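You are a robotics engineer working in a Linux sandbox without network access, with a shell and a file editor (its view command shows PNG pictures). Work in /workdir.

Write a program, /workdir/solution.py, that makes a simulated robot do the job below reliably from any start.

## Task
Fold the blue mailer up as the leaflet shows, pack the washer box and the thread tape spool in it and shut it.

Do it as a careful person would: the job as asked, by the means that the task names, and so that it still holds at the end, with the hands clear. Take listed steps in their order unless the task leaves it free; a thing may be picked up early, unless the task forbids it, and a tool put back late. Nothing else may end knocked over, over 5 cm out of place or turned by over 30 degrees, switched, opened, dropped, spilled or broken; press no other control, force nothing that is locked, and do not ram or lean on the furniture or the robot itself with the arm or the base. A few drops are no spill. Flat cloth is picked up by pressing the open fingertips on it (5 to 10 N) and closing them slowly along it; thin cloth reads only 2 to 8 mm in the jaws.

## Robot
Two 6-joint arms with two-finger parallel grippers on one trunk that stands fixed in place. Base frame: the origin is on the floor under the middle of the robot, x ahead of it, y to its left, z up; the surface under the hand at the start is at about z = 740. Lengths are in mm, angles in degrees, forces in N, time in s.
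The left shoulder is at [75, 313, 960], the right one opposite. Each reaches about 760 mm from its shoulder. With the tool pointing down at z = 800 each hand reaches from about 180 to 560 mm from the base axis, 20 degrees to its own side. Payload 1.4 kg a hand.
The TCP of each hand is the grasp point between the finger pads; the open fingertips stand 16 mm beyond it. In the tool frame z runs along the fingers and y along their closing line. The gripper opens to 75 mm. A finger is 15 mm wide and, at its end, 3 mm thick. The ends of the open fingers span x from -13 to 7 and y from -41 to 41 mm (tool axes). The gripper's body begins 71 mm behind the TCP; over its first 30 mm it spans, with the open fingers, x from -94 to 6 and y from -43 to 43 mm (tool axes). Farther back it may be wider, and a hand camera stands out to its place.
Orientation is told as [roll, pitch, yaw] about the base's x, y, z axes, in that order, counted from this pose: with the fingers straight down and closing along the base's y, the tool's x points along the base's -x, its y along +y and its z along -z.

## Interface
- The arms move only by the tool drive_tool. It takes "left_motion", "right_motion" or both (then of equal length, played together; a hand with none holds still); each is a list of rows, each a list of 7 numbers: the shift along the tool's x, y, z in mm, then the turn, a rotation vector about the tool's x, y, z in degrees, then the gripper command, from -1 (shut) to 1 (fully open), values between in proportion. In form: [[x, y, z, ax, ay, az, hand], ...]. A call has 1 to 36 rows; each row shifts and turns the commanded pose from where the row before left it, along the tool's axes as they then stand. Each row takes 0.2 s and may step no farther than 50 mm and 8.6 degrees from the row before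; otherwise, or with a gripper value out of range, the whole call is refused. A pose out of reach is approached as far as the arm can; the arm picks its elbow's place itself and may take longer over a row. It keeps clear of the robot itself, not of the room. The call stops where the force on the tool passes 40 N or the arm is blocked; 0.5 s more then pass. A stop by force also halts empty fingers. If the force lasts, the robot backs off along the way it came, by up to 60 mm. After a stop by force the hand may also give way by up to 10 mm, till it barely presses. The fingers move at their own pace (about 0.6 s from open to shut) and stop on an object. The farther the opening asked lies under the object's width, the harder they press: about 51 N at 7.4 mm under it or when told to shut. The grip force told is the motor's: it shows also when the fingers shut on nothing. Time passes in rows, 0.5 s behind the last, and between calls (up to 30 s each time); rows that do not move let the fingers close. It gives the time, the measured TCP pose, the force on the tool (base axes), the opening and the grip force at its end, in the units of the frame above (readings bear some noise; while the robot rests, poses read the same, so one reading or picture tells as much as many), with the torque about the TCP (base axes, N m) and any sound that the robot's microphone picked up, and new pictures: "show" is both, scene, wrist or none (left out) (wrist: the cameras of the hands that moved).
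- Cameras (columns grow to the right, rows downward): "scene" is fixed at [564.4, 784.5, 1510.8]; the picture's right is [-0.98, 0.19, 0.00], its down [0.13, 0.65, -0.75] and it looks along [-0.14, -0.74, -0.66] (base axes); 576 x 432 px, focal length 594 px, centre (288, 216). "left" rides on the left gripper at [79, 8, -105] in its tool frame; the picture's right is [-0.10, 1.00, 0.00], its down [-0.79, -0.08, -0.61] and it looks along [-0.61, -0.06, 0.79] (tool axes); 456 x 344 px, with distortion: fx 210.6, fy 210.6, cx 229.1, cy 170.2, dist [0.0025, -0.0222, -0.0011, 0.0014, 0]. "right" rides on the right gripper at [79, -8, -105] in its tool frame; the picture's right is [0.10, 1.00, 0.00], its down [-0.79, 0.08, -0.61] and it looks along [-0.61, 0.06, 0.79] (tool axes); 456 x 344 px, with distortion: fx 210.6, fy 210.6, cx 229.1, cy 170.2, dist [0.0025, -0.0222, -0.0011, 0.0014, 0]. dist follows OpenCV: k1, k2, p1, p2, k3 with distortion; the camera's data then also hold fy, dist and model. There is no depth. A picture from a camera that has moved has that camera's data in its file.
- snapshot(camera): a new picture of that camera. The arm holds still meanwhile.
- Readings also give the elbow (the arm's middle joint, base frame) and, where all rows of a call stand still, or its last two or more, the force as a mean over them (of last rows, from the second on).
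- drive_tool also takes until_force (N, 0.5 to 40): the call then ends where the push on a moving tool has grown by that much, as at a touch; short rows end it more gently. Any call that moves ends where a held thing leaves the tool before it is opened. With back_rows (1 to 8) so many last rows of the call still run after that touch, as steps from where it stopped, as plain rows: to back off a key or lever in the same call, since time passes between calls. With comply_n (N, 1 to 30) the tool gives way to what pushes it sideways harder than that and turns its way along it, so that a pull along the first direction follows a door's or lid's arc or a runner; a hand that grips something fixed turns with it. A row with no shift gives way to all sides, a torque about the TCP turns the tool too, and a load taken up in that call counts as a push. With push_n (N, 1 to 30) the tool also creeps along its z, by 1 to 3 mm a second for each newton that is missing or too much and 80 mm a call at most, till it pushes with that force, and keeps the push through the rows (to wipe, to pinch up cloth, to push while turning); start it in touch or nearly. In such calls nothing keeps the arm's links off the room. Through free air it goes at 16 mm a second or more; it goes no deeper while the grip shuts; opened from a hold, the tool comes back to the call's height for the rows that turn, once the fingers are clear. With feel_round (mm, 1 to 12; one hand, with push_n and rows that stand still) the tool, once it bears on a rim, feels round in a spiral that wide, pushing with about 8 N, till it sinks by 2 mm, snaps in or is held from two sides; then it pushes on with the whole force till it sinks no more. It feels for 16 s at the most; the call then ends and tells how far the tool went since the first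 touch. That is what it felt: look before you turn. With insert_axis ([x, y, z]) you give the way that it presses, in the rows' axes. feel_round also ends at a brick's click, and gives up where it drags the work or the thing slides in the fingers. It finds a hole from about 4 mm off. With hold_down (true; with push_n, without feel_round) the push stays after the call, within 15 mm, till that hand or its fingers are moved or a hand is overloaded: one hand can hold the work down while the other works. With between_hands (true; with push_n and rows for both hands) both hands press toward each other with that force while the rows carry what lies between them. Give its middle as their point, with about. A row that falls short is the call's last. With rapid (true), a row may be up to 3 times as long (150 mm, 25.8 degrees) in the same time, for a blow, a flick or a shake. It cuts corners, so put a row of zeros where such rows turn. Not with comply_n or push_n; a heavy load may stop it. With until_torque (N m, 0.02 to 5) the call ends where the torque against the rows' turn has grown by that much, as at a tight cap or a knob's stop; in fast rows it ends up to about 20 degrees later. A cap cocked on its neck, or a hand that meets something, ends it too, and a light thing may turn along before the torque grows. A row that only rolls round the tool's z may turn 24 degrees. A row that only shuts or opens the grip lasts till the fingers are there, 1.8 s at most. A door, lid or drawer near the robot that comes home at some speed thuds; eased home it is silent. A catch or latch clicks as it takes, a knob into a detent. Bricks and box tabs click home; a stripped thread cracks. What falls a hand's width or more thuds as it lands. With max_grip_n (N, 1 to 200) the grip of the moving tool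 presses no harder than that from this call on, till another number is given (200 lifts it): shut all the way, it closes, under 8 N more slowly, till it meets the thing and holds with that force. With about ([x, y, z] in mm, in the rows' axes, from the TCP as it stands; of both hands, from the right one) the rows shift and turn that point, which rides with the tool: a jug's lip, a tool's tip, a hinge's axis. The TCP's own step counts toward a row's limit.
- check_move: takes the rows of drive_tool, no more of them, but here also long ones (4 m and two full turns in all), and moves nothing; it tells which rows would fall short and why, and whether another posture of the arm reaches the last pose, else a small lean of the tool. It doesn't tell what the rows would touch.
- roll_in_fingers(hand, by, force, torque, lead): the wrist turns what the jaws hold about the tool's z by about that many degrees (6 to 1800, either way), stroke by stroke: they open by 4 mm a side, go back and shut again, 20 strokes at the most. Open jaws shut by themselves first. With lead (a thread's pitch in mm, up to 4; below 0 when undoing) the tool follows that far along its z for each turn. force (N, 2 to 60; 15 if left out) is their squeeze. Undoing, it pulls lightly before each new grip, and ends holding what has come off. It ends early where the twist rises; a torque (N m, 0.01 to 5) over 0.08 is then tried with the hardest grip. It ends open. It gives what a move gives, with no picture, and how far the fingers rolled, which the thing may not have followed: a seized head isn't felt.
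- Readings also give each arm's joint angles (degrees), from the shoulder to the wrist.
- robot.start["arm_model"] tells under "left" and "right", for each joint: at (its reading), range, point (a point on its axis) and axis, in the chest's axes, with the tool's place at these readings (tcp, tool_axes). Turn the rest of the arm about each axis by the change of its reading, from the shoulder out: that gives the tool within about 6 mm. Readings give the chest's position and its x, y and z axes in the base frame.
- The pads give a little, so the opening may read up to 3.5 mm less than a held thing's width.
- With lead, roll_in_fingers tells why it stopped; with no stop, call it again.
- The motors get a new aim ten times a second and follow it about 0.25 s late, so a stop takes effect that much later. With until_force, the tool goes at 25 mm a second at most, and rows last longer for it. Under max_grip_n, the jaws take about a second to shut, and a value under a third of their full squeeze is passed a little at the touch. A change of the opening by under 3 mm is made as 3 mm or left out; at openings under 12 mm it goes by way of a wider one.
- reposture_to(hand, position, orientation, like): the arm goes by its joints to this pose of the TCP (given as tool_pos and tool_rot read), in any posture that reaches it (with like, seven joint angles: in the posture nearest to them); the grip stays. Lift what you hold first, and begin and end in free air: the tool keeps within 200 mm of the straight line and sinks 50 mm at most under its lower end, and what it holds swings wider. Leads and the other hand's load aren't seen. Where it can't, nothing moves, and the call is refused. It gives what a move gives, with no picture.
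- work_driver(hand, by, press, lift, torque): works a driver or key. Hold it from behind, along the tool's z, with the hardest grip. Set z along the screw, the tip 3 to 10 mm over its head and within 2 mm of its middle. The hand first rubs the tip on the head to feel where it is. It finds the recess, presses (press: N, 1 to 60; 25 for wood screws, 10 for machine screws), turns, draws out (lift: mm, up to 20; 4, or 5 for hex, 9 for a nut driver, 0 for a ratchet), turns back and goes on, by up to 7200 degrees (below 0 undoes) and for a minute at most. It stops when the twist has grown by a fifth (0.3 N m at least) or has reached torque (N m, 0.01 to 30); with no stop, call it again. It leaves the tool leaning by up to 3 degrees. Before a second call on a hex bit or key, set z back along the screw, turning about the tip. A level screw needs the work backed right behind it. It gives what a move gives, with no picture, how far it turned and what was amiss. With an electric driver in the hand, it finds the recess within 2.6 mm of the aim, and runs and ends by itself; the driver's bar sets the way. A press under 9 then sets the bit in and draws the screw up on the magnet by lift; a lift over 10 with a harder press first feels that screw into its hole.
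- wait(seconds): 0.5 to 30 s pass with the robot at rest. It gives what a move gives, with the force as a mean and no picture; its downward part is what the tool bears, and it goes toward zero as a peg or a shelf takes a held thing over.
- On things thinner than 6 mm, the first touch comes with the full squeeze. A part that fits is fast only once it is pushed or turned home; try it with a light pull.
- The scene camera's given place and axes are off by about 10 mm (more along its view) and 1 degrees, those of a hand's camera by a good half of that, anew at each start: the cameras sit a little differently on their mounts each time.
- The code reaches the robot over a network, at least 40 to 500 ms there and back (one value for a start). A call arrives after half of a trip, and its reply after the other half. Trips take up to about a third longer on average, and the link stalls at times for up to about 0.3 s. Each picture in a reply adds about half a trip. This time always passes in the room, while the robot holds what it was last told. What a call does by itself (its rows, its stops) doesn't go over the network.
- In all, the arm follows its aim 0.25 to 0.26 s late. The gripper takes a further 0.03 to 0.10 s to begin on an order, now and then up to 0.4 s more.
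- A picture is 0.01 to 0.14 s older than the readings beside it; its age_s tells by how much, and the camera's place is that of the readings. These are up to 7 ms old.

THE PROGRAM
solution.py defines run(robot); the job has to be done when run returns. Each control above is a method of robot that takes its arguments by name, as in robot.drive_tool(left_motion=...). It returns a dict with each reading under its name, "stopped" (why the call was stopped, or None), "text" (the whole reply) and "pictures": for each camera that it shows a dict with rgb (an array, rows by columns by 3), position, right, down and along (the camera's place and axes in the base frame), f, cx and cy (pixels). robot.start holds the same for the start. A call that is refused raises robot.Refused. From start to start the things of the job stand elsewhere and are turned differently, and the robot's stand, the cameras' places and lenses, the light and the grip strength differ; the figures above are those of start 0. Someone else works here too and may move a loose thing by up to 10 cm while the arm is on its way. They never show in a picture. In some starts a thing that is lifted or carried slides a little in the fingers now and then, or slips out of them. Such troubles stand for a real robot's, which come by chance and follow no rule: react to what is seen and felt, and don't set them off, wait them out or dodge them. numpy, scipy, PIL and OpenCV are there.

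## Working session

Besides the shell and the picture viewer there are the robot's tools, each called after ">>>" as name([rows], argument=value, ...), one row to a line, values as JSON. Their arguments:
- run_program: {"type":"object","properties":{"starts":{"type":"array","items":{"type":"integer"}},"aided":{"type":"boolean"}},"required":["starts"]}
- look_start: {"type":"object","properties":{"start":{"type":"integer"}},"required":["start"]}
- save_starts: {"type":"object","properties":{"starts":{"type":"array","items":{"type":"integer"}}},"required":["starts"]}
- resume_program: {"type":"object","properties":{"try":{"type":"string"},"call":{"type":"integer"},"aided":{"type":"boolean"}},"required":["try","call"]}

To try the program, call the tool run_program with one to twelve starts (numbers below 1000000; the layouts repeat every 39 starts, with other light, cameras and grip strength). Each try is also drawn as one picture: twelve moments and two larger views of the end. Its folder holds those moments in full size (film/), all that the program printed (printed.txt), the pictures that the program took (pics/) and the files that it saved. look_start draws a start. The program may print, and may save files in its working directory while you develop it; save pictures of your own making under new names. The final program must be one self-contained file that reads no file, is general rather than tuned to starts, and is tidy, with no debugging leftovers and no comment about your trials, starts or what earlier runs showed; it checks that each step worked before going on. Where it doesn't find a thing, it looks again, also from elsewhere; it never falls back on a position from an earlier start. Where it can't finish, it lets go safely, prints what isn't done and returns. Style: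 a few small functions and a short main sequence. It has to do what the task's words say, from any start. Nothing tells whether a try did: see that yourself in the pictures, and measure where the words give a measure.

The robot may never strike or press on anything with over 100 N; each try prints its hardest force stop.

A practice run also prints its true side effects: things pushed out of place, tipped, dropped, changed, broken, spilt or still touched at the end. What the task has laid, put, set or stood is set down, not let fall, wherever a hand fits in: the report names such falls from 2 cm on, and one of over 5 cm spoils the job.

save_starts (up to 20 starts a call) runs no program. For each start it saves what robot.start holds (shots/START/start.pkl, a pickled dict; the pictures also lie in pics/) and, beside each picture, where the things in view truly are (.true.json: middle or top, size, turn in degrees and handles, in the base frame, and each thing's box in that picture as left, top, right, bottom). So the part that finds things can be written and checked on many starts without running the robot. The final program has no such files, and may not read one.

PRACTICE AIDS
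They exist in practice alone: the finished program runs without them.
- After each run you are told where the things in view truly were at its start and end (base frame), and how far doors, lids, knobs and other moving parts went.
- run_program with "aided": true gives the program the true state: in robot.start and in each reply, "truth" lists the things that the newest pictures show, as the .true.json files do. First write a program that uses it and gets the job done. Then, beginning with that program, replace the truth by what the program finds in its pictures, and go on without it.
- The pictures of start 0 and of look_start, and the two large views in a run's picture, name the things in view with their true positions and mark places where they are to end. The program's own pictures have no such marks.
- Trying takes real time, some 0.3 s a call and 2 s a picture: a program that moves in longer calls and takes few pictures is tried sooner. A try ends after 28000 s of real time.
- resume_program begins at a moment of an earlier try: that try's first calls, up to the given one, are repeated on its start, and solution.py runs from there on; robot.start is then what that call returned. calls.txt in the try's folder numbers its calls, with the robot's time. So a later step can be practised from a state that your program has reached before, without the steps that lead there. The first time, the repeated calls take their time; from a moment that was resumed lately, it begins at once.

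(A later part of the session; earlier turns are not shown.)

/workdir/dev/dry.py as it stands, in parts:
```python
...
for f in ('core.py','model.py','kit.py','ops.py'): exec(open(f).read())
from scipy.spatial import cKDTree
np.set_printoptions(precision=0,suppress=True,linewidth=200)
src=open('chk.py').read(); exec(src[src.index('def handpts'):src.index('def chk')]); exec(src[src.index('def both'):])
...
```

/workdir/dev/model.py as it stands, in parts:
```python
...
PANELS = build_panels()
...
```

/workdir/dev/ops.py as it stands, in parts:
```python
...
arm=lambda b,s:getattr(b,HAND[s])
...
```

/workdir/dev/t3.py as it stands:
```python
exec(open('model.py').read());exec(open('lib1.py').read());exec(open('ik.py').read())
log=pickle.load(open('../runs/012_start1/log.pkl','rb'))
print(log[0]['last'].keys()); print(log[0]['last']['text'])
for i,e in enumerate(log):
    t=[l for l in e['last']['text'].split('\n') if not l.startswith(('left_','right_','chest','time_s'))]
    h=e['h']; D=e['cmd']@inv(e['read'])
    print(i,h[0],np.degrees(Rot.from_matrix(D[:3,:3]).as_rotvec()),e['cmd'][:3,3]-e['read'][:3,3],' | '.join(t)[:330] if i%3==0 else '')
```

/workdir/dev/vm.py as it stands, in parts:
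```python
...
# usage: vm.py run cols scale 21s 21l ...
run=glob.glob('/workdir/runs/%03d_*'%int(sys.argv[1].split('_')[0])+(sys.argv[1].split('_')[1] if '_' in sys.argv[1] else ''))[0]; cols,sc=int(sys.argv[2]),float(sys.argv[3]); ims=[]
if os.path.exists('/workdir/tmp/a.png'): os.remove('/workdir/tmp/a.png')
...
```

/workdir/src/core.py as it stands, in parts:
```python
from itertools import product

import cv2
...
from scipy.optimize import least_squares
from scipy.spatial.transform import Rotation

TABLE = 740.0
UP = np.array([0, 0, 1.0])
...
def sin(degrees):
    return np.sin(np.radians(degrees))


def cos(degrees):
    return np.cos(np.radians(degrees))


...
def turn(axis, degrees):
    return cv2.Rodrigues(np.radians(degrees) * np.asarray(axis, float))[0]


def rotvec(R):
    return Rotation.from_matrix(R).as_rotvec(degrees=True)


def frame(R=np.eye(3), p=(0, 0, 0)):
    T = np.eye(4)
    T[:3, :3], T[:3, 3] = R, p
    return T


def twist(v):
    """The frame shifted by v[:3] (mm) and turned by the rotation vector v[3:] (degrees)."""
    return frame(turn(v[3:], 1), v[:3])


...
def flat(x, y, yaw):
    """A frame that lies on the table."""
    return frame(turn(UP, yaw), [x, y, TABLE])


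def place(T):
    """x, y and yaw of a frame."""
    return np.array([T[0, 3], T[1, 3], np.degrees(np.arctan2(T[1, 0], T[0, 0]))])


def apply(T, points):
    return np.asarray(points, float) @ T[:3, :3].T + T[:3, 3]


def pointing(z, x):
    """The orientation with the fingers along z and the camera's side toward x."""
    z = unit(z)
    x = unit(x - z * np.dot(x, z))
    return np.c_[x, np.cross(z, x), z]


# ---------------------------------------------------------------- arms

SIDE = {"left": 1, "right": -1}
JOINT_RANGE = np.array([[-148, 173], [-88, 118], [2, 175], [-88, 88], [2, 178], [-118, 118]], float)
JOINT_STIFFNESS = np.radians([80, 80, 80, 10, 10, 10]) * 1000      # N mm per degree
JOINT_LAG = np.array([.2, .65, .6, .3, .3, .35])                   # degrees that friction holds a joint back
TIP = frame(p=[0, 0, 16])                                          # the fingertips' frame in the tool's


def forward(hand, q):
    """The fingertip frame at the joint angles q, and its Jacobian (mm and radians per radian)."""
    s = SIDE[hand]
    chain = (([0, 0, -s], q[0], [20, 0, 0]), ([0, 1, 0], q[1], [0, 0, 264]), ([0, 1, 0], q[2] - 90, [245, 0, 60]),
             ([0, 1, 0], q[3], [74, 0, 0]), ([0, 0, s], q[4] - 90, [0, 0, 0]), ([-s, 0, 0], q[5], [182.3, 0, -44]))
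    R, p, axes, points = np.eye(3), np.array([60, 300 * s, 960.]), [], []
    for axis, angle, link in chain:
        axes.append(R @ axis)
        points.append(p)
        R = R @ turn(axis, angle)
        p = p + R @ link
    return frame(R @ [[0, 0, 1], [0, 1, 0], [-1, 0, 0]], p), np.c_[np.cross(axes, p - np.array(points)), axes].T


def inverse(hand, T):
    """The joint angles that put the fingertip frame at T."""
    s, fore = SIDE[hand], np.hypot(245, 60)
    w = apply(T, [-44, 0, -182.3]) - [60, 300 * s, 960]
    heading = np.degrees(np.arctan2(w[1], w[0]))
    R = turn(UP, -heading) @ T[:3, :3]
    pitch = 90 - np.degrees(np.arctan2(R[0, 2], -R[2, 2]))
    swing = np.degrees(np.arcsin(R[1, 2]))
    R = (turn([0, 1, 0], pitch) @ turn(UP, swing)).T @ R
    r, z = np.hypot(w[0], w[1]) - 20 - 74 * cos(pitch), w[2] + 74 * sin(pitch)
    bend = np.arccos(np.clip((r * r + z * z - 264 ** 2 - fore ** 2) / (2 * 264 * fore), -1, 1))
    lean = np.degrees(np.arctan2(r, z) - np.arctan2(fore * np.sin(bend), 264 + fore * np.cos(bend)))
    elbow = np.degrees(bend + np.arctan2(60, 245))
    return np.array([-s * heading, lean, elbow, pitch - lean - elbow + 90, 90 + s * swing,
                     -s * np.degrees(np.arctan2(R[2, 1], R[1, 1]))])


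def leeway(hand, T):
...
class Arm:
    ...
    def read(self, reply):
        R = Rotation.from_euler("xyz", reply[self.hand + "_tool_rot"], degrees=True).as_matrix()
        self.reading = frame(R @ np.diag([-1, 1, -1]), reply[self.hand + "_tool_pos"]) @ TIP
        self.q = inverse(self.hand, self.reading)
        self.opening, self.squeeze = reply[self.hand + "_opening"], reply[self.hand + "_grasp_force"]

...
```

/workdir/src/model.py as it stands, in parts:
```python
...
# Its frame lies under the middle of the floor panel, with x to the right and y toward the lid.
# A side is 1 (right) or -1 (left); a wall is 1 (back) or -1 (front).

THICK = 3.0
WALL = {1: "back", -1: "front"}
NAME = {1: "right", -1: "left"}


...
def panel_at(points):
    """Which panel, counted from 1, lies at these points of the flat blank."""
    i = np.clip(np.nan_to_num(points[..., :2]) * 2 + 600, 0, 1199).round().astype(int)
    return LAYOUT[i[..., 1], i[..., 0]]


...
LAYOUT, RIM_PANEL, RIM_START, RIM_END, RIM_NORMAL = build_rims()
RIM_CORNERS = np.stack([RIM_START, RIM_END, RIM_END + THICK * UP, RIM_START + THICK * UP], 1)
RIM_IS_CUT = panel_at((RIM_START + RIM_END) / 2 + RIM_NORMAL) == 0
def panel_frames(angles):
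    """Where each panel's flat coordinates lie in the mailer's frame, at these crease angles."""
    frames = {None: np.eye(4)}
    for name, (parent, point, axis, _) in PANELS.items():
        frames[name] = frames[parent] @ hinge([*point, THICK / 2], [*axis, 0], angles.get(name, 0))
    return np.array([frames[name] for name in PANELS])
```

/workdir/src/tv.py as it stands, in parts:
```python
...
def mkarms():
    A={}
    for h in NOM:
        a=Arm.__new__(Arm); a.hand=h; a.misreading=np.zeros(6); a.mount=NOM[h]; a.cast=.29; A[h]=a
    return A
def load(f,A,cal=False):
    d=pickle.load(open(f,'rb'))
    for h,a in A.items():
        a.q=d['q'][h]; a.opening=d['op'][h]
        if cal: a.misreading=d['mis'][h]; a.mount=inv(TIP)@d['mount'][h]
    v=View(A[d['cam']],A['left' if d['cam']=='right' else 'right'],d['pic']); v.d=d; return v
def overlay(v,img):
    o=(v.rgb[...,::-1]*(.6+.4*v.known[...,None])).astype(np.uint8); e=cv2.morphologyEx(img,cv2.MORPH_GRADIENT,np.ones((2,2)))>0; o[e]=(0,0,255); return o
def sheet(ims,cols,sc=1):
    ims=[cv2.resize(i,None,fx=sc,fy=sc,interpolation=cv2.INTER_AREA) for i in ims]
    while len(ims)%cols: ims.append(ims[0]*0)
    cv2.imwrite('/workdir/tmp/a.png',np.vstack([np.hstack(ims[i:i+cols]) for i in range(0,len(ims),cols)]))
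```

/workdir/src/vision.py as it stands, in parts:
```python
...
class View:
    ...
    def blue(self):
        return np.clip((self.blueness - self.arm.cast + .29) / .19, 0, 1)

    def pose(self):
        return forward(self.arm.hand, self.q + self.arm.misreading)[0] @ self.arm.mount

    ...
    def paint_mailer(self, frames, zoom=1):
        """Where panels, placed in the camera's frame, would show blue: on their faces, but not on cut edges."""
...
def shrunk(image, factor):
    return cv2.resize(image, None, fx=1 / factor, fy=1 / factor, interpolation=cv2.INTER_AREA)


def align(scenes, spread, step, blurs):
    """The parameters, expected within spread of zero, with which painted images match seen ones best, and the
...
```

```bash
cd /workdir/src; cat >> vision.py <<'E'


def mismatch(views, pose, angles, blur=2):
    """The share of the seen and the expected blue that fails to coincide."""
    frames, off, total = pose @ panel_frames(angles), 0, 1
    for view in views:
        expected = shrunk(view.paint_mailer(inv(view.pose()) @ frames, 2 / blur), 2) / 255
        seen, known = shrunk(view.blue(), blur), shrunk(view.known, blur)
        off += (known * (seen - expected) ** 2).sum()
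        total += (known * np.maximum(seen, expected)).sum()
    return off / total


def fit_mailer(views, pose, angles, doubts, blurs=(8, 8, 4, 4, 2, 2, 1)):
    """The mailer's pose on the table and its crease angles, of which those in doubts may be off by so much."""
    n = 3 + len(doubts)

    def state(v):
        return pose @ twist([*v[:2], 0, 0, 0, v[2]]), {**angles, **{c: angles[c] + d for c, d in zip(doubts, v[3:])}}

    def scene(index, view):
        def paint(v, zoom):
            placed, bent = state(v)
            return view.paint_mailer(twist(v[n:]) @ to_camera @ placed @ panel_frames(bent), zoom)
        to_camera = inv(view.pose())
        return view.blue(), view.known, paint, np.r_[:n, n + 6 * index:n + 6 * index + 6]
    v, _ = align([scene(*each) for each in enumerate(views)],
                 [30, 30, 12, *doubts.values()] + [1, 1, 1, .25, .25, .25] * len(views),
                 [1.5, 1.5, .7] + [2] * len(doubts) + [1.5, 1.5, 3, .3, .3, .7] * len(views), blurs)
    return state(v)
E
cat >> tv.py <<'E'
def newname(n):
    for a,b in (('fear','front ear'),('bear','back ear'),('outer','outer'),('top','top'),('inner','inner'),('wing','wing')):
        if n[:-1]==a: return {'L':'left ','R':'right '}[n[-1]]+b
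    return n
E
cat > t4.py <<'E'
exec(open('tv.py').read()); ims=[]; np.set_printoptions(precision=1)
for r,a,b in ((26,34,35),(27,46,47),(27,58,59),(40,145,146),(43,178,179),(45,193,194)):
    A=mkarms(); d=glob.glob('/workdir/runs/%03d_*'%r)[0]; fs=[d+'/v%03d_left.pkl'%a,d+'/v%03d_right.pkl'%b]
    for f in fs: load(f,A,True)
    for h in A: A[h].cast=.27
    V=[load(f,A,True) for f in fs]; D=pickle.load(open(glob.glob(d+'/v%03d_scene.pkl'%(b+1))[0],'rb'))
    ang={n:0. for n in PANELS}|{newname(k):v for k,v in D['ang'].items()}; M=flat(*D['tm']['centre'][:2],D['tm']['yaw'])
    doubts={n:10 for n in ang if abs(ang[n])>8}; rng=np.random.default_rng(1)
    for rep in range(2):
        t=time.time(); M2,a2=fit_mailer(V,M@twist([*rng.normal(0,12,2),0,0,0,rng.normal(0,4)]),ang|{n:ang[n]+rng.normal(0,7) for n in doubts},doubts)
        print(r,a,place(inv(M)@M2),' '.join('%s %.0f%+.0f'%(n.replace('left ','L').replace('right ','R'),ang[n],a2[n]-ang[n]) for n in doubts),'mm %.3f %.3f t %.1f'%(mismatch(V,M,ang),mismatch(V,M2,a2),time.time()-t))
    ims+=[overlay(v,v.paint_mailer(inv(v.pose())@M2@panel_frames(a2))) for v in V]
sheet(ims,4,1)
E
python3 t4.py
```

```text
26 34 [-4.6 -0.5  0.6] front 81-1 back 40+8 mm 0.145 0.144 t 0.6
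26 34 [-4.7 -0.4  0.6] front 81-1 back 40+8 mm 0.145 0.144 t 0.5
27 46 [-4.   5.7  1.1] front 80-15 back 137+5 mm 0.480 0.489 t 0.5
27 46 [-4.1 -1.6  0.4] front 80-1 back 137+2 mm 0.480 0.493 t 0.5
27 58 [-4.4 -0.8  0.3] front 88-7 back 65+0 Rfront ear 89+0 Rback ear 85-0 mm 0.132 0.142 t 0.6
27 58 [-4.4 -0.9  0.3] front 88-7 back 65+0 Rfront ear 89-3 Rback ear 85-0 mm 0.132 0.142 t 0.5
40 145 [-4.3  2.6  0.4] front 89-2 back 89+0 Router 90+3 Rtop 89-7 Rinner 90-0 Rfront ear 90+6 Rback ear 90+6 Louter 90+2 Ltop 89+8 Linner 90-7 Lfront ear 89+1 Lback ear 89+1 mm 0.109 0.090 t 0.9
40 145 [-4.4  3.4  0.4] front 89-2 back 89+0 Router 90+3 Rtop 89+1 Rinner 90+10 Rfront ear 90+6 Rback ear 90-33 Louter 90+3 Ltop 89-2 Linner 90-1 Lfront ear 89+3 Lback ear 89+4 mm 0.109 0.090 t 1.0
43 178 [-3.4  2.6  0.6] front 90-2 back 90+1 flap 69+4 Router 90+3 Rtop 89-1 Rinner 90-2 Rfront ear 90+6 Rback ear 90+5 Rwing 94+3 Louter 90+1 Ltop 89+2 Linner 91-2 Lfront ear 90+1 Lback ear 89+1 Lwing 95-0 mm 0.147 0.122 t 1.0
43 178 [-4.   2.8  0.6] front 90-2 back 90+1 flap 69+3 Router 90+2 Rtop 89-15 Rinner 90-0 Rfront ear 90-0 Rback ear 90+1 Rwing 94+6 Louter 90+3 Ltop 89-5 Linner 91-2 Lfront ear 90+7 Lback ear 89+5 Lwing 95+5 mm 0.147 0.125 t 1.0
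45 193 [-3.3  1.5  0.2] front 89-2 back 91+3 lid 91-0 flap 88-3 Router 90+4 Rtop 89+5 Rinner 90+2 Rfront ear 90+8 Rback ear 90+7 Rwing 94-5 Louter 90+2 Ltop 89-3 Linner 91+4 Lfront ear 90+2 Lback ear 89-1 Lwing 95-5 mm 0.189 0.189 t 1.0
45 193 [-3.   0.7  0.1] front 89+19 back 91+2 lid 91-5 flap 88-32 Router 90+5 Rtop 89-6 Rinner 90+1 Rfront ear 90+0 Rback ear 90+15 Rwing 94-8 Louter 90+1 Ltop 89+10 Linner 91+3 Lfront ear 90+5 Lback ear 89-4 Lwing 95-12 mm 0.189 0.228 t 1.0
```

View /workdir/tmp/a.png

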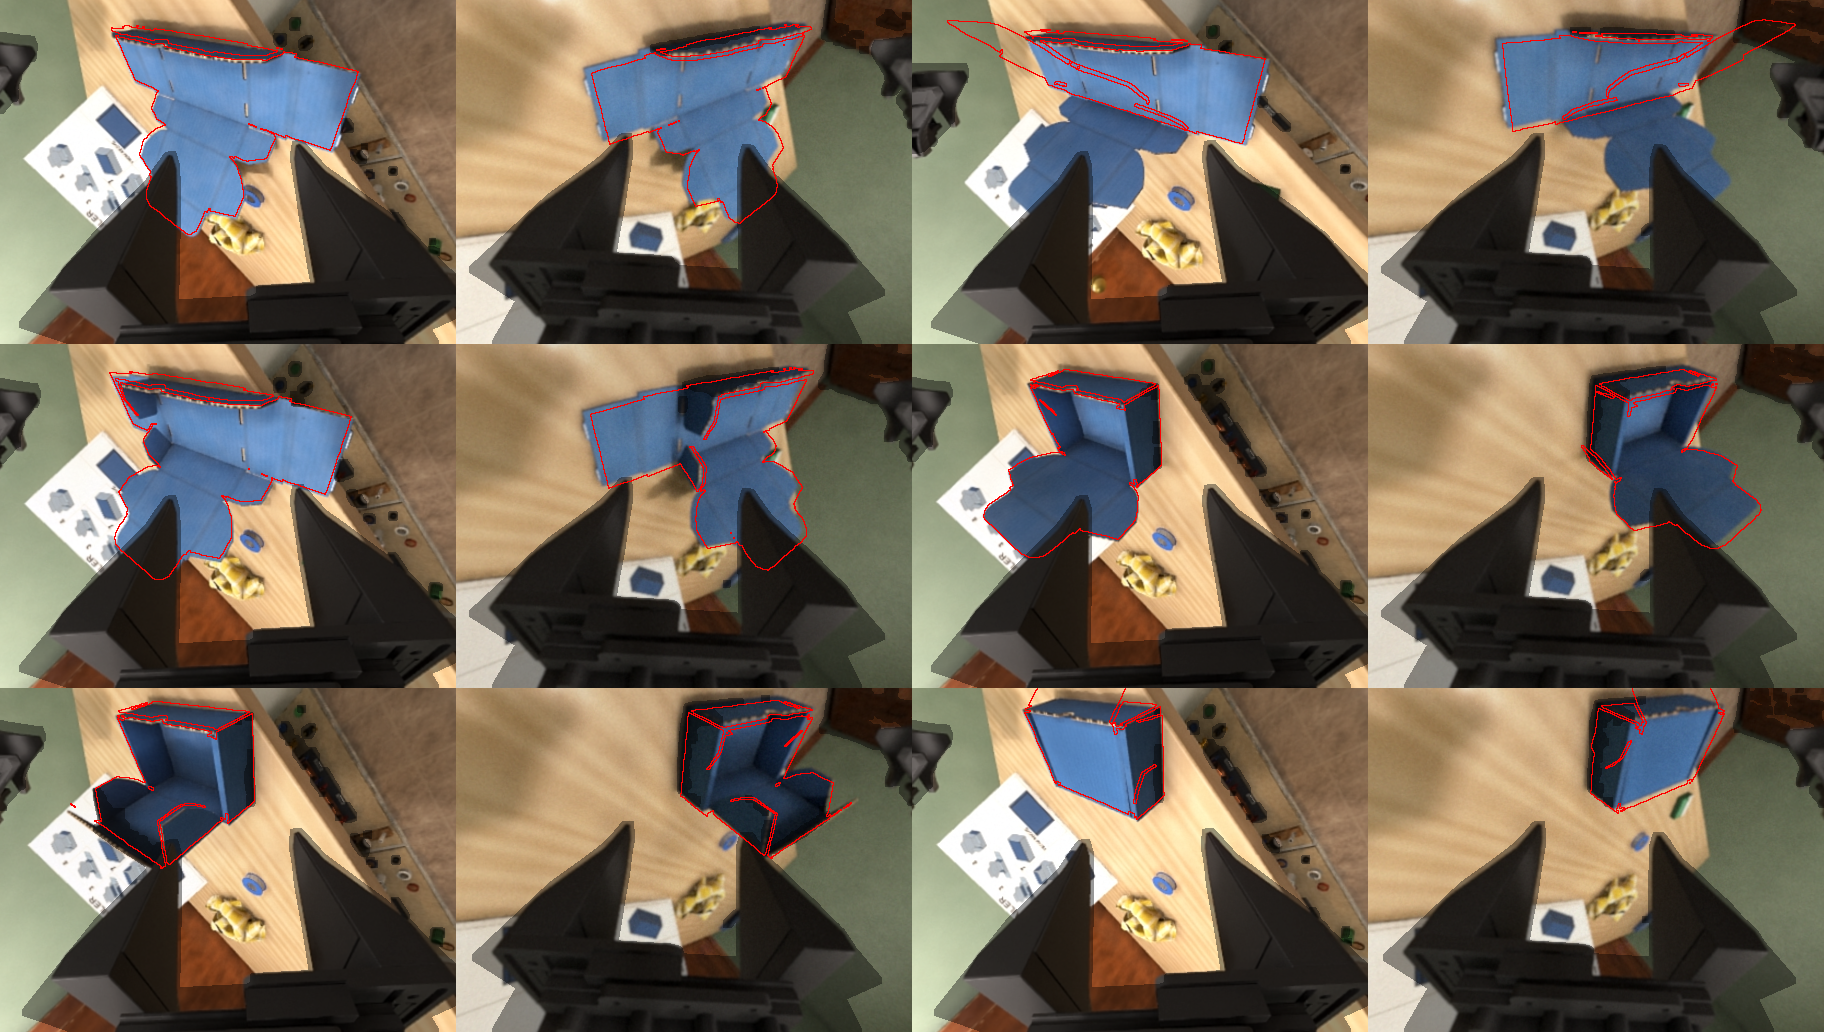

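```bash
cd /workdir/src; cat > t2.py <<'E'
exec(open('tv.py').read()); ims=[]
for f in ('043_start0/v179_right.pkl','043_start0/v178_left.pkl','027_start0/v059_right.pkl'):
    A=mkarms(); v=load(glob.glob('/workdir/runs/'+f)[0],A,True); r,g,b=cv2.split(v.rgb)
    o=cv2.applyColorMap(np.uint8(np.clip((b-r)/(b+r+6)*255+128,0,255)),cv2.COLORMAP_JET)
    c=np.uint8(255*(v.rgb[...,::-1]/255)**.5); sl=np.s_[:230,40:400]
    ims+=[c[sl],o[sl]]
    if '179' in f: print(v.rgb[70,225],v.rgb[150,300],v.rgb[30,280],v.rgb[200,150])
sheet([cv2.resize(i,None,fx=2,fy=2,interpolation=cv2.INTER_NEAREST) for i in ims],2)
E
python3 t2.py
```

```text
[33. 31. 30.] [25. 37. 49.] [59. 60. 63.] [56. 49. 42.]
```

View /workdir/tmp/a.png

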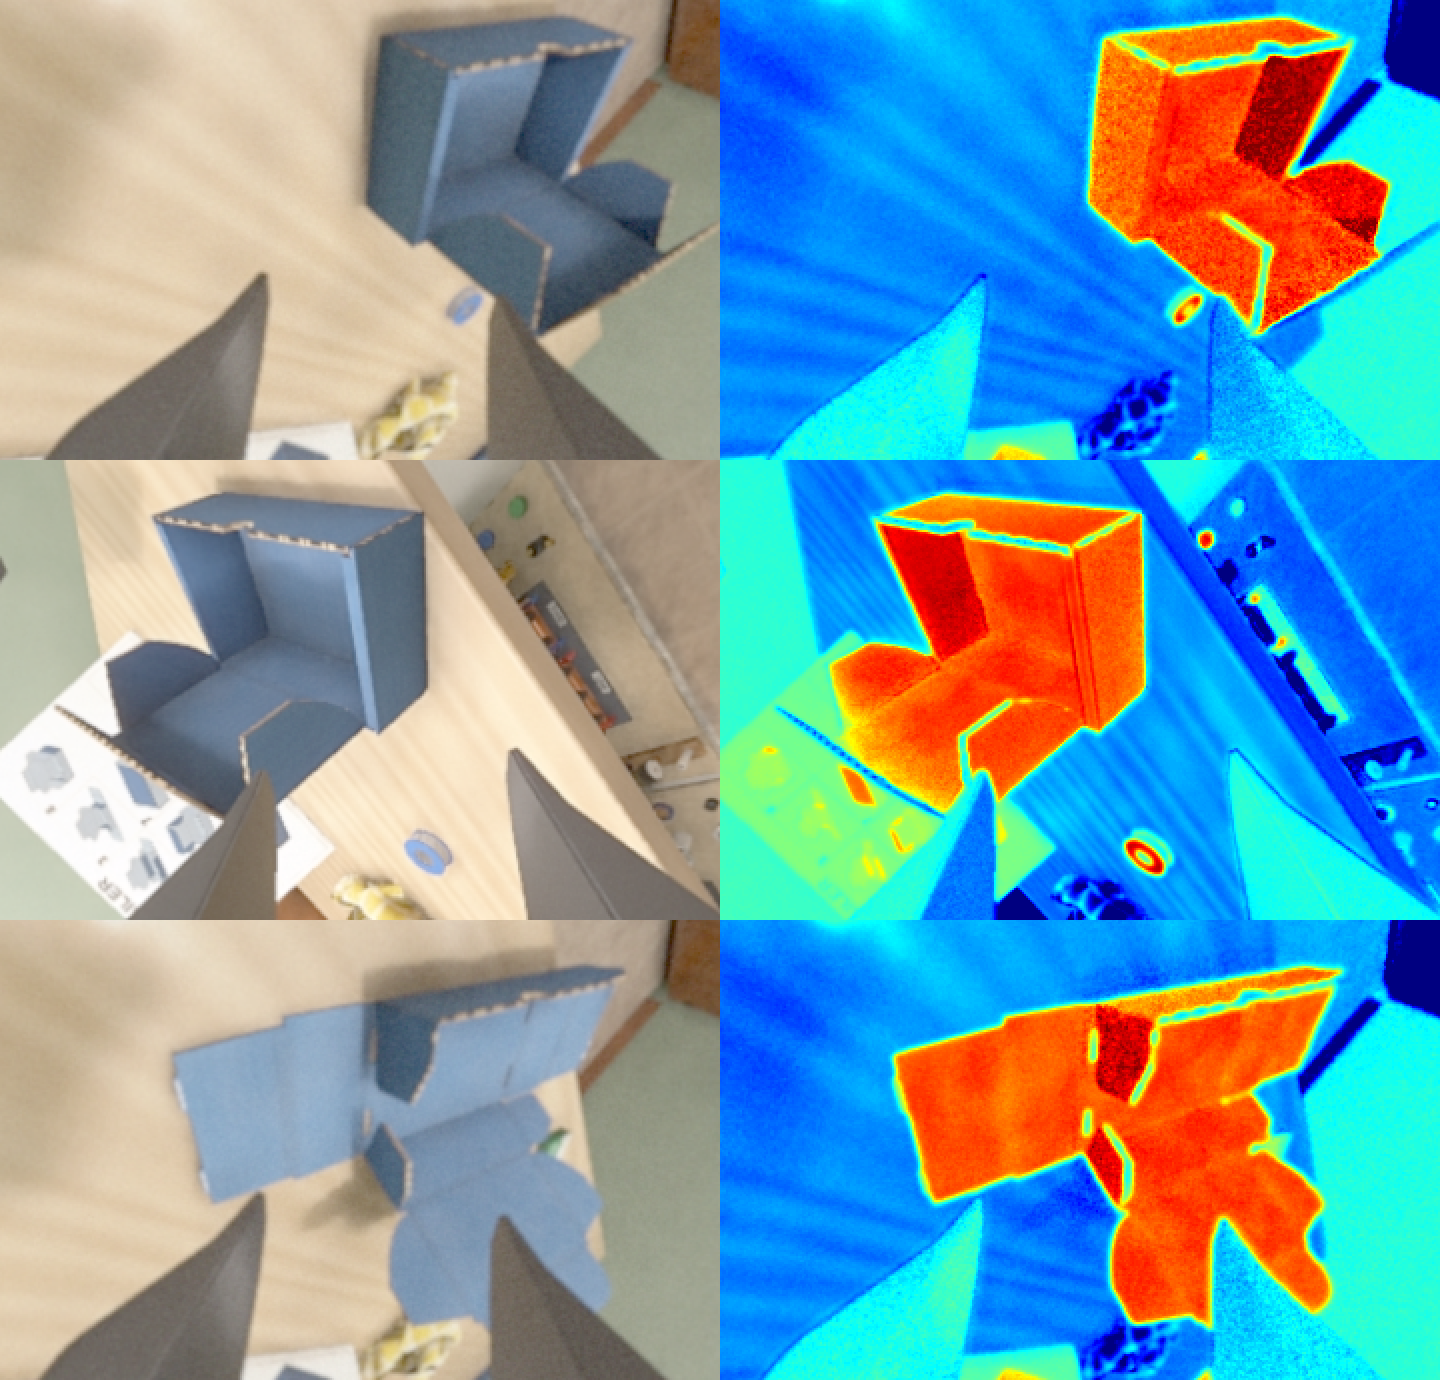

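```bash
cd /workdir/src; mkdir -p old; cp core.py model.py vision.py tv.py t1.py t3.py t4.py old/; python3 - <<'E'
s=open('core.py').read()
a=s.index('# ---------------------------------------------------------------- arms')
head=s[:a].replace("from itertools import product\n","import re\nfrom itertools import product\n").replace("from scipy.spatial.transform","from scipy.spatial import cKDTree\nfrom scipy.spatial.transform")
arms='''# ---------------------------------------------------------------- arms
# A side, of the robot or of the mailer, is 1 (right) or -1 (left).

NAME = {1: "right", -1: "left"}
JOINT_RANGE = np.array([[-148, 173], [-88, 118], [2, 175], [-88, 88], [2, 178], [-118, 118]], float)
JOINT_STIFFNESS = np.radians([80, 80, 80, 10, 10, 10]) * 1000      # N mm per degree
JOINT_LAG = np.array([.2, .65, .6, .3, .3, .35])                   # degrees that friction holds a joint back
TIP = frame(p=[0, 0, 16])                                          # the fingertips' frame in the tool's


def shoulder(side):
    return np.array([60, -300 * side, 960.])


def forward(side, q):
    """The fingertip frame at the joint angles q, and its Jacobian (mm and radians per radian)."""
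    chain = (([0, 0, side], q[0], [20, 0, 0]), ([0, 1, 0], q[1], [0, 0, 264]),
             ([0, 1, 0], q[2] - 90, [245, 0, 60]), ([0, 1, 0], q[3], [74, 0, 0]),
             ([0, 0, -side], q[4] - 90, [0, 0, 0]), ([side, 0, 0], q[5], [182.3, 0, -44]))
    R, p, axes, points = np.eye(3), shoulder(side), [], []
    for axis, angle, link in chain:
        axes.append(R @ axis)
        points.append(p)
        R = R @ turn(axis, angle)
        p = p + R @ link
    return frame(R @ [[0, 0, 1], [0, 1, 0], [-1, 0, 0]], p), np.c_[np.cross(axes, p - np.array(points)), axes].T


def inverse(side, T):
    """The joint angles that put the fingertip frame at T."""
    w, fore = apply(T, [-44, 0, -182.3]) - shoulder(side), np.hypot(245, 60)
    heading = np.degrees(np.arctan2(w[1], w[0]))
    R = turn(UP, -heading) @ T[:3, :3]
    pitch = 90 - np.degrees(np.arctan2(R[0, 2], -R[2, 2]))
    swing = np.degrees(np.arcsin(R[1, 2]))
    R = (turn([0, 1, 0], pitch) @ turn(UP, swing)).T @ R
    r, z = np.hypot(w[0], w[1]) - 20 - 74 * cos(pitch), w[2] + 74 * sin(pitch)
    bend = np.arccos(np.clip((r * r + z * z - 264 ** 2 - fore ** 2) / (2 * 264 * fore), -1, 1))
    lean = np.degrees(np.arctan2(r, z) - np.arctan2(fore * np.sin(bend), 264 + fore * np.cos(bend)))
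    elbow = np.degrees(bend + np.arctan2(60, 245))
    return np.array([side * heading, lean, elbow, pitch - lean - elbow + 90, 90 - side * swing,
                     side * np.degrees(np.arctan2(R[2, 1], R[1, 1]))])


FINGER = np.array([[0, 2, 8, 16, 26, 36, 46, 56, 87],              # from the tip: distance, thickness, width
                   [3, 3.4, 4.5, 5.9, 7.6, 11.6, 15.8, 20, 27], [10, 12, 18, 26, 35, 43, 52, 60, 78]]).T


def finger_parts(gap):
    """The fingers as convex sets of points in the fingertip frame."""
    sections = np.array([[[6, gap / 2, -d], [6, gap / 2 + thick, -d], [6 - wide, gap / 2 + d / 22, -d]]
                         for d, thick, wide in FINGER])
    return [sections[i:i + 2].reshape(-1, 3) * [1, s, 1] for i in range(len(FINGER) - 1) for s in (1, -1)]


def block(low, high):
    return np.array(list(product(*np.linspace(low, high, 3).T)))


HAND = [block([-94, -43, -117], [6, 43, -87]), block([-76, -30, -240], [-12, 30, -117]),      # palm, wrist, camera
        block([60, -18, -146], [100, 18, -110])]


def leeway(side, T):
    """How many degrees, or their like, the arm keeps at T from its joints' ends, a stretched elbow and the trunk."""
    q, hand = inverse(side, T), apply(T, np.vstack(HAND))
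    trunk = norm(np.maximum(abs(hand - [30, 0, 855]) - [120, 430, 40], 0), axis=1).min()
    return min(*(q - JOINT_RANGE[:, 0]), *(JOINT_RANGE[:, 1] - q), (q[2] - 22) / 2, (trunk - 40) / 2)


def apart(T, U):
    """How far the hands at these two poses keep from each other."""
    return cKDTree(apply(T, np.vstack(HAND))).query(apply(U, np.vstack(HAND)))[0].min()


class Aim:
    """Where the fingertips are to be, how far open, and the force and torque (N mm) that they are to exert."""

    def __init__(self, pose, gap, load=np.zeros(6), pace=30):
        self.pose, self.gap, self.load, self.pace = pose, gap, load, pace

    def shifted(self, by, pace=35):
        return Aim(frame(p=by) @ self.pose, self.gap, pace=pace)

    def backed(self, distance, pace=35):
        return self.shifted(-distance * self.pose[:3, 2], pace)

    def opened(self, gap):
        return Aim(self.pose, gap, pace=self.pace)


def aim(F, point, wrist, camera, gap=0, other=None, force=(0, 0, 0), torque=(0, 0, 0), pace=20):
    """An aim told in the frame F, which may be mirrored, by the directions in which wrist and camera lie.
    The point is between the fingertips or, given the direction of the other finger, at one of them."""
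    A = F[:3, :3]
    R, point = pointing(-A @ wrist, A @ camera), apply(F, point)
    if other is not None:
        point = point + R[:, 1] * np.sign(R[:, 1] @ A @ other) * gap / 2
    return Aim(frame(R, point), gap, np.r_[A @ force, np.linalg.det(A) * A @ torque], pace)


class Arm:
    """Turns aims into rows, making up for the joints' misreading, friction and softness."""

    def __init__(self, side, reply):
        self.side, self.name, self.errors, self.lead, self.cast = side, NAME[side], np.zeros(15), np.zeros(6), .31
        self.read(reply)
        self.restart(min(self.opening, 75))
        seen = reply["pictures"][self.name]
        self.mount = inv(self.reading) @ frame(np.c_[seen["right"], seen["down"], seen["along"]], seen["position"])

    def read(self, reply):
        R = Rotation.from_euler("xyz", reply[self.name + "_tool_rot"], degrees=True).as_matrix()
        self.reading = frame(R @ np.diag([-1, 1, -1]), reply[self.name + "_tool_pos"]) @ TIP
        self.q, self.opening = inverse(self.side, self.reading), reply[self.name + "_opening"]

    def restart(self, gap):
        self.command, self.wanted, self.aim = self.reading, self.q, Aim(self.pose(), gap)

    def stand(self):
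        """How the whole arm truly stands off its place."""
        return frame(p=shoulder(self.side)) @ twist(self.errors[6:12]) @ frame(p=-shoulder(self.side))

    def pose(self, q=None):
        return self.stand() @ forward(self.side, (self.q if q is None else q) + self.errors[:6])[0]

    def joints(self, pose):
        return inverse(self.side, inv(self.stand()) @ pose) - self.errors[:6]

    def count(self, aim):
        """How many rows the way to this aim takes."""
        way = inv(self.pose(self.wanted)) @ aim.pose
        turned = max(norm(rotvec(way[:3, :3])), *abs(self.joints(aim.pose) - self.wanted)[4:])
        return int(max(norm(way[:3, 3]) / aim.pace, turned / min(7, aim.pace / 2),
                       norm(aim.load[:3] - self.aim.load[:3]) / 3)) + 1

    def rows(self, aim, count):
        rows, ends = [], (np.r_[self.wanted, self.aim.load, self.aim.gap], np.r_[self.joints(aim.pose), aim.load, aim.gap])
        for q, load, gap in (np.split(v, [6, 12]) for v in np.linspace(*ends, count + 1)[1:]):
            self.lead = np.clip(self.lead + 4 * (q - self.wanted), -JOINT_LAG, JOINT_LAG)
            strain = forward(self.side, q)[1].T @ load / JOINT_STIFFNESS
            step = TIP @ inv(self.command) @ forward(self.side, q + self.lead + strain)[0] @ inv(TIP)
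            step = np.r_[step[:3, 3], rotvec(step[:3, :3])]
            step /= max(1, norm(step[:3]) / 49, norm(step[3:]) / 8.5)
            self.command, self.wanted = self.command @ inv(TIP) @ twist(step) @ TIP, q
            rows.append(np.r_[step, np.clip(gap / 37.5 - 1, -1, 1)].tolist())
        self.aim = aim
        return rows
'''
open('core.py','w').write(head+arms)
s=open('model.py').read()
s=s.replace('# A side is 1 (right) or -1 (left); a wall is 1 (back) or -1 (front).','# A wall is 1 (back) or -1 (front).').replace('NAME = {1: "right", -1: "left"}\n','')
open('model.py','w').write(s)
E
cat > vision.py <<'E'


# ---------------------------------------------------------------- vision

def shrunk(image, factor):
    return cv2.resize(image, None, fx=1 / factor, fy=1 / factor, interpolation=cv2.INTER_AREA)


def grown(mask, by):
    disc = cv2.getStructuringElement(cv2.MORPH_ELLIPSE, (2 * by + 1, 2 * by + 1))
    return cv2.dilate(np.uint8(mask), disc) > 0


class View:
    """A hand's picture, rid of distortion. Pixels that a hand or the dark robot covers count as unknown."""

    def __init__(self, arm, other, picture):
        self.arm, self.q, self.gap = arm, arm.q, arm.opening
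        self.K = np.array([[picture["f"], 0, picture["cx"]], [0, picture["fy"], picture["cy"]], [0, 0, 1]])
        self.rgb = cv2.undistort(picture["rgb"], self.K, np.array(picture["dist"]))
        to_camera = inv(self.pose()) @ other.pose()
        hands = [apply(inv(arm.mount), part) for part in finger_parts(self.gap) + HAND[:1]]
        hands += [apply(to_camera, part) for part in finger_parts(other.opening) + HAND]
        dark = (self.rgb.max(2) < 60) & (self.tint(2, 0) < arm.cast - .25)
        hidden = (self.paint(hands) > 0) | (cv2.blur(np.float32(dark), (5, 5)) > .7) | ~self.rgb.any(2)
        self.known = np.float32(~grown(hidden, 4))

    def tint(self, a, b):
        """By what share one colour channel outweighs another."""
        rgb = cv2.GaussianBlur(np.float32(self.rgb), (0, 0), .6)
        return (rgb[..., a] - rgb[..., b]) / (rgb[..., a] + rgb[..., b] + 6)

    def matte(self, mask):
        """The mask with soft edges, where the colour is a mixture of the colours on either side."""
        def around(core):
            core = np.float32(core)[..., None]
            return cv2.GaussianBlur(rgb * core, (0, 0), 1.5) / (cv2.GaussianBlur(core, (0, 0), 1.5)[..., None] + 1e-9)
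        rgb = np.float32(self.rgb)
        inner, outer = around(mask), around(~grown(mask, 1) | ~mask & ~grown(~grown(mask, 1), 2))
        share = ((rgb - outer) * (inner - outer)).sum(2) / (((inner - outer) ** 2).sum(2) + 1)
        return np.float32(np.where(grown(mask, 2) & grown(~mask, 1), np.clip(share, 0, 1), mask))

    def blue(self):
        return self.matte(self.tint(2, 0) > self.arm.cast - .18)

    def pose(self):
        return self.arm.pose(self.q) @ frame(turn(self.arm.errors[12:], 1)) @ self.arm.mount

    def pixels(self, points, zoom=1):
        """Where points in the camera's frame show."""
        rays = points[..., :2] / np.maximum(points[..., 2:], 8)
        return (rays * self.K.diagonal()[:2] + self.K[:2, 2] + .5) * zoom - .5

    def canvas(self, zoom):
        return np.zeros(np.int32(np.array(self.rgb.shape[:2]) * zoom), np.uint8)

    def paint(self, solids, zoom=1):
        """The silhouette of convex sets of points in the camera's frame."""
        image = self.canvas(zoom)
        for solid in solids:
            if solid[:, 2].max() > 8:
                cv2.fillPoly(image, [cv2.convexHull(np.int32(self.pixels(solid, zoom) * 16))], 255, shift=4)
        return image

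    def paint_mailer(self, frames, zoom=1):
        """Where panels, placed in the camera's frame, would show blue: on their faces, but not on cut edges."""
        own = frames[RIM_PANEL]
        corners = RIM_CORNERS @ own[:, :3, :3].transpose(0, 2, 1) + own[:, None, :3, 3]
        pixels, image = np.int32(self.pixels(corners, zoom) * 16), self.canvas(zoom)
        middles, back = corners.mean(1), inv(frames)
        for index, height in enumerate(back[:, 2, 3]):
            cv2.fillPoly(image, [pixels[RIM_PANEL == index, 3 if height > THICK / 2 else 0]], 255, shift=4)
        cuts = np.flatnonzero(RIM_IS_CUT & (np.einsum("nij,nj,ni->n", own[:, :3, :3], RIM_NORMAL, middles) < 0))
        rays, eye = middles[cuts] @ back[:, :3, :3].transpose(0, 2, 1), back[:, None, :3, 3]
        reach, panels = (THICK / 2 - eye[..., 2]) / (rays[..., 2] + 1e-9), np.arange(len(frames))[:, None]
        hides = (reach > 0) & (reach < .99) & (panel_at(eye + reach[..., None] * rays) == panels + 1)
        cv2.fillPoly(image, pixels[cuts[~(hides & (panels != RIM_PANEL[cuts])).any(0)]], 0, shift=4)
        return image

    def from_above(self, image, height=0):
        """An image of this view as it maps onto the table's grid."""
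        points = apply(inv(self.pose()), GRID + height * UP)
        mapped = cv2.remap(np.float32(image), np.float32(self.pixels(points)), None, cv2.INTER_LINEAR)
        return mapped * (points[..., 2] > 8)


def align(scenes, spread, step, blurs):
    """The parameters, expected within spread of zero, with which painted images match seen ones best, and the
    information that the images give on them. A scene is a seen image, where it is known, a function that paints
    it and the parameters that this takes. A step moves the painted edges by about a pixel."""
    v, prior = np.zeros(len(spread)), np.diag(np.power(spread, -2.))
    for blur in blurs:
        information, pull = np.zeros_like(prior), -prior @ v
        for seen, known, paint, used in scenes:
            def painted(change=0):
                return shrunk(paint((v + change)[used], 4 / blur), 4) * weight / 255

            def soft(image):
                return cv2.GaussianBlur(image, (0, 0), 1).ravel()
            weight = shrunk(known, blur)
            miss = soft(shrunk(seen * known, blur) - painted())
            J = np.array([soft(painted(h) - painted(-h)) / h.sum() / 2 for h in np.diag(step)[used] * blur / 2])
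            weighted = J * .5 * min(blur, 3) ** 3 / (1 + (miss / .35) ** 2) ** 2
            information[np.ix_(used, used)] += weighted @ J.T
            pull[used] += weighted @ miss
        v = v + np.linalg.solve(information + prior, pull)
    return v, information


def find_mount(views):
    """Where the camera truly sits on the hand, from the open fingers, which are dark in all these views."""
    view, light = views[0], np.float32(np.max([v.rgb.max(2) for v in views], 0))
    parts, mount = finger_parts(view.gap)[:-2], view.arm.mount
    around, within = (f(cv2.blur(light, (2, 2)), np.ones((7, 7))) for f in (cv2.dilate, cv2.erode))
    dark = np.where(around - within > 60, np.clip((around - light) / (around - within + 1), 0, 1), light < 110)
    known = grown(view.paint([apply(inv(mount), part) for part in parts[:-4]]), 22)
    known[int(len(known) * .62):] = False

    def paint(v, zoom):
        return view.paint([apply(inv(mount @ twist(v)), part) for part in parts], zoom)
    v, _ = align([(np.float32(dark), np.float32(known), paint, range(6))], [5, 5, 5, .5, .5, .5],
                 [.7, .7, 1.5, .3, .3, .8], (8, 8, 8, 4, 4, 2, 2, 1, 1, 1))
    return mount @ twist(v)


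def mismatch(views, pose, angles):
    """The share of the seen and the expected blue that fails to coincide."""
    frames, off, total = pose @ panel_frames(angles), 0, 1
    for view in views:
        expected = shrunk(view.paint_mailer(inv(view.pose()) @ frames), 2) / 255
        seen, known = shrunk(view.blue(), 2), shrunk(view.known, 2)
        off += (known * (seen - expected) ** 2).sum()
        total += (known * np.maximum(seen, expected)).sum()
    return off / total


def fit_mailer(views, pose, angles, doubts):
    """The mailer's pose on the table and its crease angles, of which those in doubts may be off by so much."""
    n = 3 + len(doubts)

    def state(v):
        return pose @ twist([*v[:2], 0, 0, 0, v[2]]), {**angles, **{c: angles[c] + d for c, d in zip(doubts, v[3:])}}

    def scene(index, view):
        def paint(v, zoom):
            placed, bent = state(v)
            return view.paint_mailer(twist(v[n:]) @ to_camera @ placed @ panel_frames(bent), zoom)
        to_camera = inv(view.pose())
        return view.blue(), view.known, paint, np.r_[:n, n + 6 * index:n + 6 * index + 6]
    v, _ = align([scene(*each) for each in enumerate(views)],
                 [30, 30, 12, *doubts.values()] + [1, 1, 1, .25, .25, .25] * len(views),
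                 [1.5, 1.5, .7] + [2] * len(doubts) + [1.5, 1.5, 3, .3, .3, .7] * len(views), (8, 8, 8, 4, 4, 2, 2, 1))
    return state(v)


def sight(view, pose):
    """The flat blank's frame as the camera sees it, and the information on that."""
    seen, frames = inv(view.pose()) @ pose, panel_frames({})
    scene = view.blue(), view.known, lambda v, zoom: view.paint_mailer(seen @ twist(v) @ frames, zoom), range(6)
    v, information = align([scene], [20, 20, 10, 2.5, 2.5, 4], [1.2, 1.2, 1.5, .6, .6, .5], (8, 8, 8, 8, 4, 4, 2, 2, 1, 1))
    return seen @ twist(v), information


ERROR_SPREAD = np.array([.4, 1, 1, 2, .8, 2.5, 3, 3, 3, .3, .7, .2, .3, .3, .3])      # joints, stand, camera's turn


def calibrate(arms, views, pose):
    """Sets the arms' errors so that all views agree on the flat blank, and gives its pose."""
    sights = []
    for view in views:
        seen, information = sight(view, pose)
        doubt = 1.5 * inv(information + 1e-4 * np.eye(6)) + np.diag([1, 1, 1, .2, .2, .2]) ** 2
        sights.append((view, seen, np.linalg.cholesky(inv(doubt)).T))

    def misses(v):
        arms[1].errors, arms[-1].errors = v[:15], v[15:30]
        offs = [(inv(view.pose() @ seen) @ flat(*v[30:]), weight) for view, seen, weight in sights]
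        return np.r_[v[:30] / np.tile(ERROR_SPREAD, 2),
                     np.ravel([weight @ np.r_[off[:3, 3], rotvec(off[:3, :3])] for off, weight in offs])]
    v = least_squares(misses, np.r_[arms[1].errors, arms[-1].errors, place(pose)], loss="soft_l1", f_scale=2,
                      max_nfev=8).x
    misses(v)
    return flat(*v[30:])


# ---------------------------------------------------------------- the table, as a grid of cells

CELL = 4
GRID = np.dstack([*np.mgrid[60:860:CELL, -640:760:CELL], np.full((200, 350), TABLE)])


def mosaic(views, images, height=0):
    """The mean of these views' images on the table's grid, and where any of them knows the table."""
    weights = [v.from_above(v.known, height) / norm(GRID - v.pose()[:3, 3], axis=2) ** 4 for v in views]
    total = sum(weights)
    return sum(w * v.from_above(i, height) for w, v, i in zip(weights, views, images)) / (total + 1e-20), total > 0


def footprint(pose):
    """The cells that the flat blank covers at this pose."""
    return panel_at(apply(inv(pose), GRID)) > 0


def find_blank(views):
    """The rough pose of the flat blank, by its outline in the views' blue, or None."""
    blue, known = mosaic(views, [v.blue() for v in views])
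    around = np.dstack([*np.mgrid[-280:281:CELL, -280:281:CELL], np.zeros((141, 141))])
    best = (0, None)
    for yaw in range(-180, 180, 4):
        shape = np.float32(panel_at(around @ turn(UP, yaw)) > 0)
        score = cv2.filter2D(np.float32((2 * blue - 1) * known), -1, shape / shape.sum(), borderType=0)
        best = max(best, (score.max(), flat(*GRID.reshape(-1, 3)[score.argmax(), :2], yaw)), key=lambda b: b[0])
    return best[1] if best[0] > .35 else None


def wood(view):
    """The pixels that have the colour of the table's top, which is yellower than its edge and the floor."""
    red, green, blue = cv2.split(cv2.GaussianBlur(np.float32(view.rgb), (0, 0), 1))
    yellow = green - blue
    alike = (red - green > .4 * yellow) & (red - green < 1.3 * yellow) & (yellow > 15) & (view.known > 0)
    return alike & (yellow > .62 * np.percentile(np.r_[yellow[alike], 30], 80))


class Table:
    """The table's near edge, and how much room there is round each cell."""

    def __init__(self, views, blank):
        top, known = mosaic(views, [wood(v) for v in views])
        under = grown(footprint(blank), 2)
        used = known & ~under & (norm(GRID - blank[:3, 3], axis=2) < 480)
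        self.inward, self.edge = max(self.edges(GRID[used], top[used]), key=lambda edge: edge[0])[1:]
        self.free = (top > .25) | under

    @staticmethod
    def edges(points, top):
        """For each direction, the sharpest step from no table to table along it."""
        for heading in range(-80, 81):
            inward = np.array([cos(heading), sin(heading), 0])
            bins = np.int32(np.clip(points @ inward / CELL, 0, 150))
            sums, counts = (np.convolve(np.bincount(bins, w, 151), np.ones(8), "valid") for w in (top, None))
            steps = (sums[8:] / (counts[8:] + 80) + (counts[:-8] - sums[:-8]) / (counts[:-8] + 80))[8:110]
            yield steps.max(), inward, (steps.argmax() + 16) * CELL

    def depth(self, points):
        """How far points lie within the near edge."""
        return np.asarray(points) @ self.inward - self.edge
E
cat > tv.py <<'E'
# offline helpers
import pickle,glob,time,os,sys
for f in ('core','model','vision'): exec(open('/workdir/src/%s.py'%f).read())
np.set_printoptions(precision=1,suppress=True,linewidth=200)
def se3(v): return frame(Rotation.from_rotvec(v[3:]).as_matrix(),v[:3])
NOM={-1:inv(TIP)@se3([79.2,7.7,-104.2,-0.4964,-0.5475,1.6017]),1:inv(TIP)@se3([79.2,-7.8,-104.4,-0.5337,-0.4839,1.4153])}
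def mkarms():
    A={}
    for h in NOM:
        a=Arm.__new__(Arm); a.side=h; a.name=NAME[h]; a.errors=np.zeros(15); a.mount=NOM[h]; a.cast=.31; A[h]=a
    return A
def loadold(f,A,cal=False):
    d=pickle.load(open(f,'rb'))
    for h,a in A.items():
        a.q=d['q'][a.name]; a.opening=d['op'][a.name]
        if cal: a.errors=np.r_[d['mis'][a.name],np.zeros(9)]; a.mount=inv(TIP)@d['mount'][a.name]
    s=-1 if d['cam']=='left' else 1
    v=View(A[s],A[-s],d['pic']); v.d=d; return v
def overlay(v,img,gam=.7):
    o=(255*(v.rgb[...,::-1]/255)**gam*(.7+.3*v.known[...,None])).astype(np.uint8); e=cv2.morphologyEx(np.uint8(img),cv2.MORPH_GRADIENT,np.ones((2,2)))>0; o[e]=(0,0,255); return o
def sheet(ims,cols,sc=1):
    ims=[cv2.resize(i if i.ndim==3 else np.dstack([i]*3),None,fx=sc,fy=sc,interpolation=cv2.INTER_AREA) for i in ims]
    while len(ims)%cols: ims.append(ims[0]*0)
    cv2.imwrite('/workdir/tmp/a.png',np.vstack([np.hstack(ims[i:i+cols]) for i in range(0,len(ims),cols)]))
def newname(n):
    for a,b in (('fear','front ear'),('bear','back ear'),('outer','outer'),('top','top'),('inner','inner'),('wing','wing')):
        if n[:-1]==a: return {'L':'left ','R':'right '}[n[-1]]+b
    return n
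def top_image(V): return np.dstack([mosaic(V,[v.rgb[...,c] for v in V])[0] for c in (2,1,0)]).astype(np.uint8)
E
cat > t1.py <<'E'
exec(open('tv.py').read()); ims=[]
for k in (18,22,33,4):
    fs=[f for f in sorted(glob.glob('/workdir/runs/046_start%d/v0*.pkl'%k)) if 'scene' not in f][:20]; A=mkarms(); t=time.time()
    V=[loadold(f,A) for f in fs[:6]]
    for h in A:
        W=[v for v in V if v.arm.side==h]; A[h].mount=find_mount(W); b=np.concatenate([v.tint(2,0).ravel() for v in W]); A[h].cast=np.median(b[b>.17])
    V=[loadold(f,A) for f in fs[:6]]; M=find_blank(V); t1=time.time(); M2=calibrate(A,V,M); t2=time.time(); T=Table(V,M2); tm=V[0].d['tm']
    print(k,place(M),place(M2),tm['centre'],tm['yaw'],'cast %.2f %.2f'%(A[1].cast,A[-1].cast),'edge',np.degrees(np.arctan2(T.inward[1],T.inward[0])).round(),T.edge,'t %.1f %.1f %.1f'%(t1-t,t2-t1,time.time()-t2)); print('   ',A[-1].errors,A[1].errors)
    im=top_image(V); im[abs(T.depth(GRID))<2]=(0,0,255); ims+=[im[::-1,::-1].copy(),np.uint8(T.free*255)[::-1,::-1].copy()]
sheet(ims,2,1.9)
E
python3 t1.py
```

```text
18 [ 408. -100. -136.] [ 408.7  -99.8 -135.4] [421.0, -96.0, 741.0] -135.0 cast 0.31 0.33 edge -45.0 212 t 1.1 1.3 0.1
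    [-0.   0.1  0.4  0.  -1.   2.6 -0.1 -0.2 -0.1  0.1 -0.4 -0.  -0.1 -0.  -1. ] [-0.1 -1.4  0.3  0.9 -0.3  1.2 -0.6 -0.   0.1  0.1 -0.7 -0.   0.4 -0.3  0.3]
22 [ 260. -124. -136.] [ 259.2 -124.4 -135.3] [244.0, -131.0, 741.0] -135.0 cast 0.32 0.32 edge -45.0 112 t 1.0 1.3 0.1
    [-0.2  0.6  0.1  0.4  0.5 -1.6  0.3  0.2  0.1  0.3 -0.9  0.1 -0.1 -0.   0.4] [ 0.3  0.9 -0.6  0.2  0.2 -1.9  0.5  0.2  0.2 -0.3 -0.5  0.1 -0.1 -0.3 -0.3]
33 [448.  84. -88.] [447.3  84.  -90.2] [437.0, 83.0, 741.0] -90.0 cast 0.29 0.28 edge 0.0 276 t 1.1 1.2 0.1
    [-0.5  0.5 -0.3 -0.2 -0.5  1.8  0.3 -0.1  0.   0.1 -0.1  0.1  0.   0.2 -0.9] [-0.2  1.7  0.2  0.4 -1.1  0.4  0.4  0.2  0.  -0.4  0.2 -0.1  0.  -0.2  0.3]
4 [ 524. -276.  120.] [ 512.6 -267.5  121.7] [519.0, -269.0, 741.0] 121.0 cast 0.31 0.30 edge -43.0 264 t 1.0 1.3 0.1
    [-0.1  0.3  0.1  1.8 -0.7  0.8  1.2 -0.9  0.7 -0.  -0.6  0.  -0.3  0.3 -0.1] [ 0.1  0.1  0.4  1.  -0.4 -2.8 -0.8  0.5 -0.2 -0.1 -0.9  0.  -0.2 -0.3 -0.1]
```

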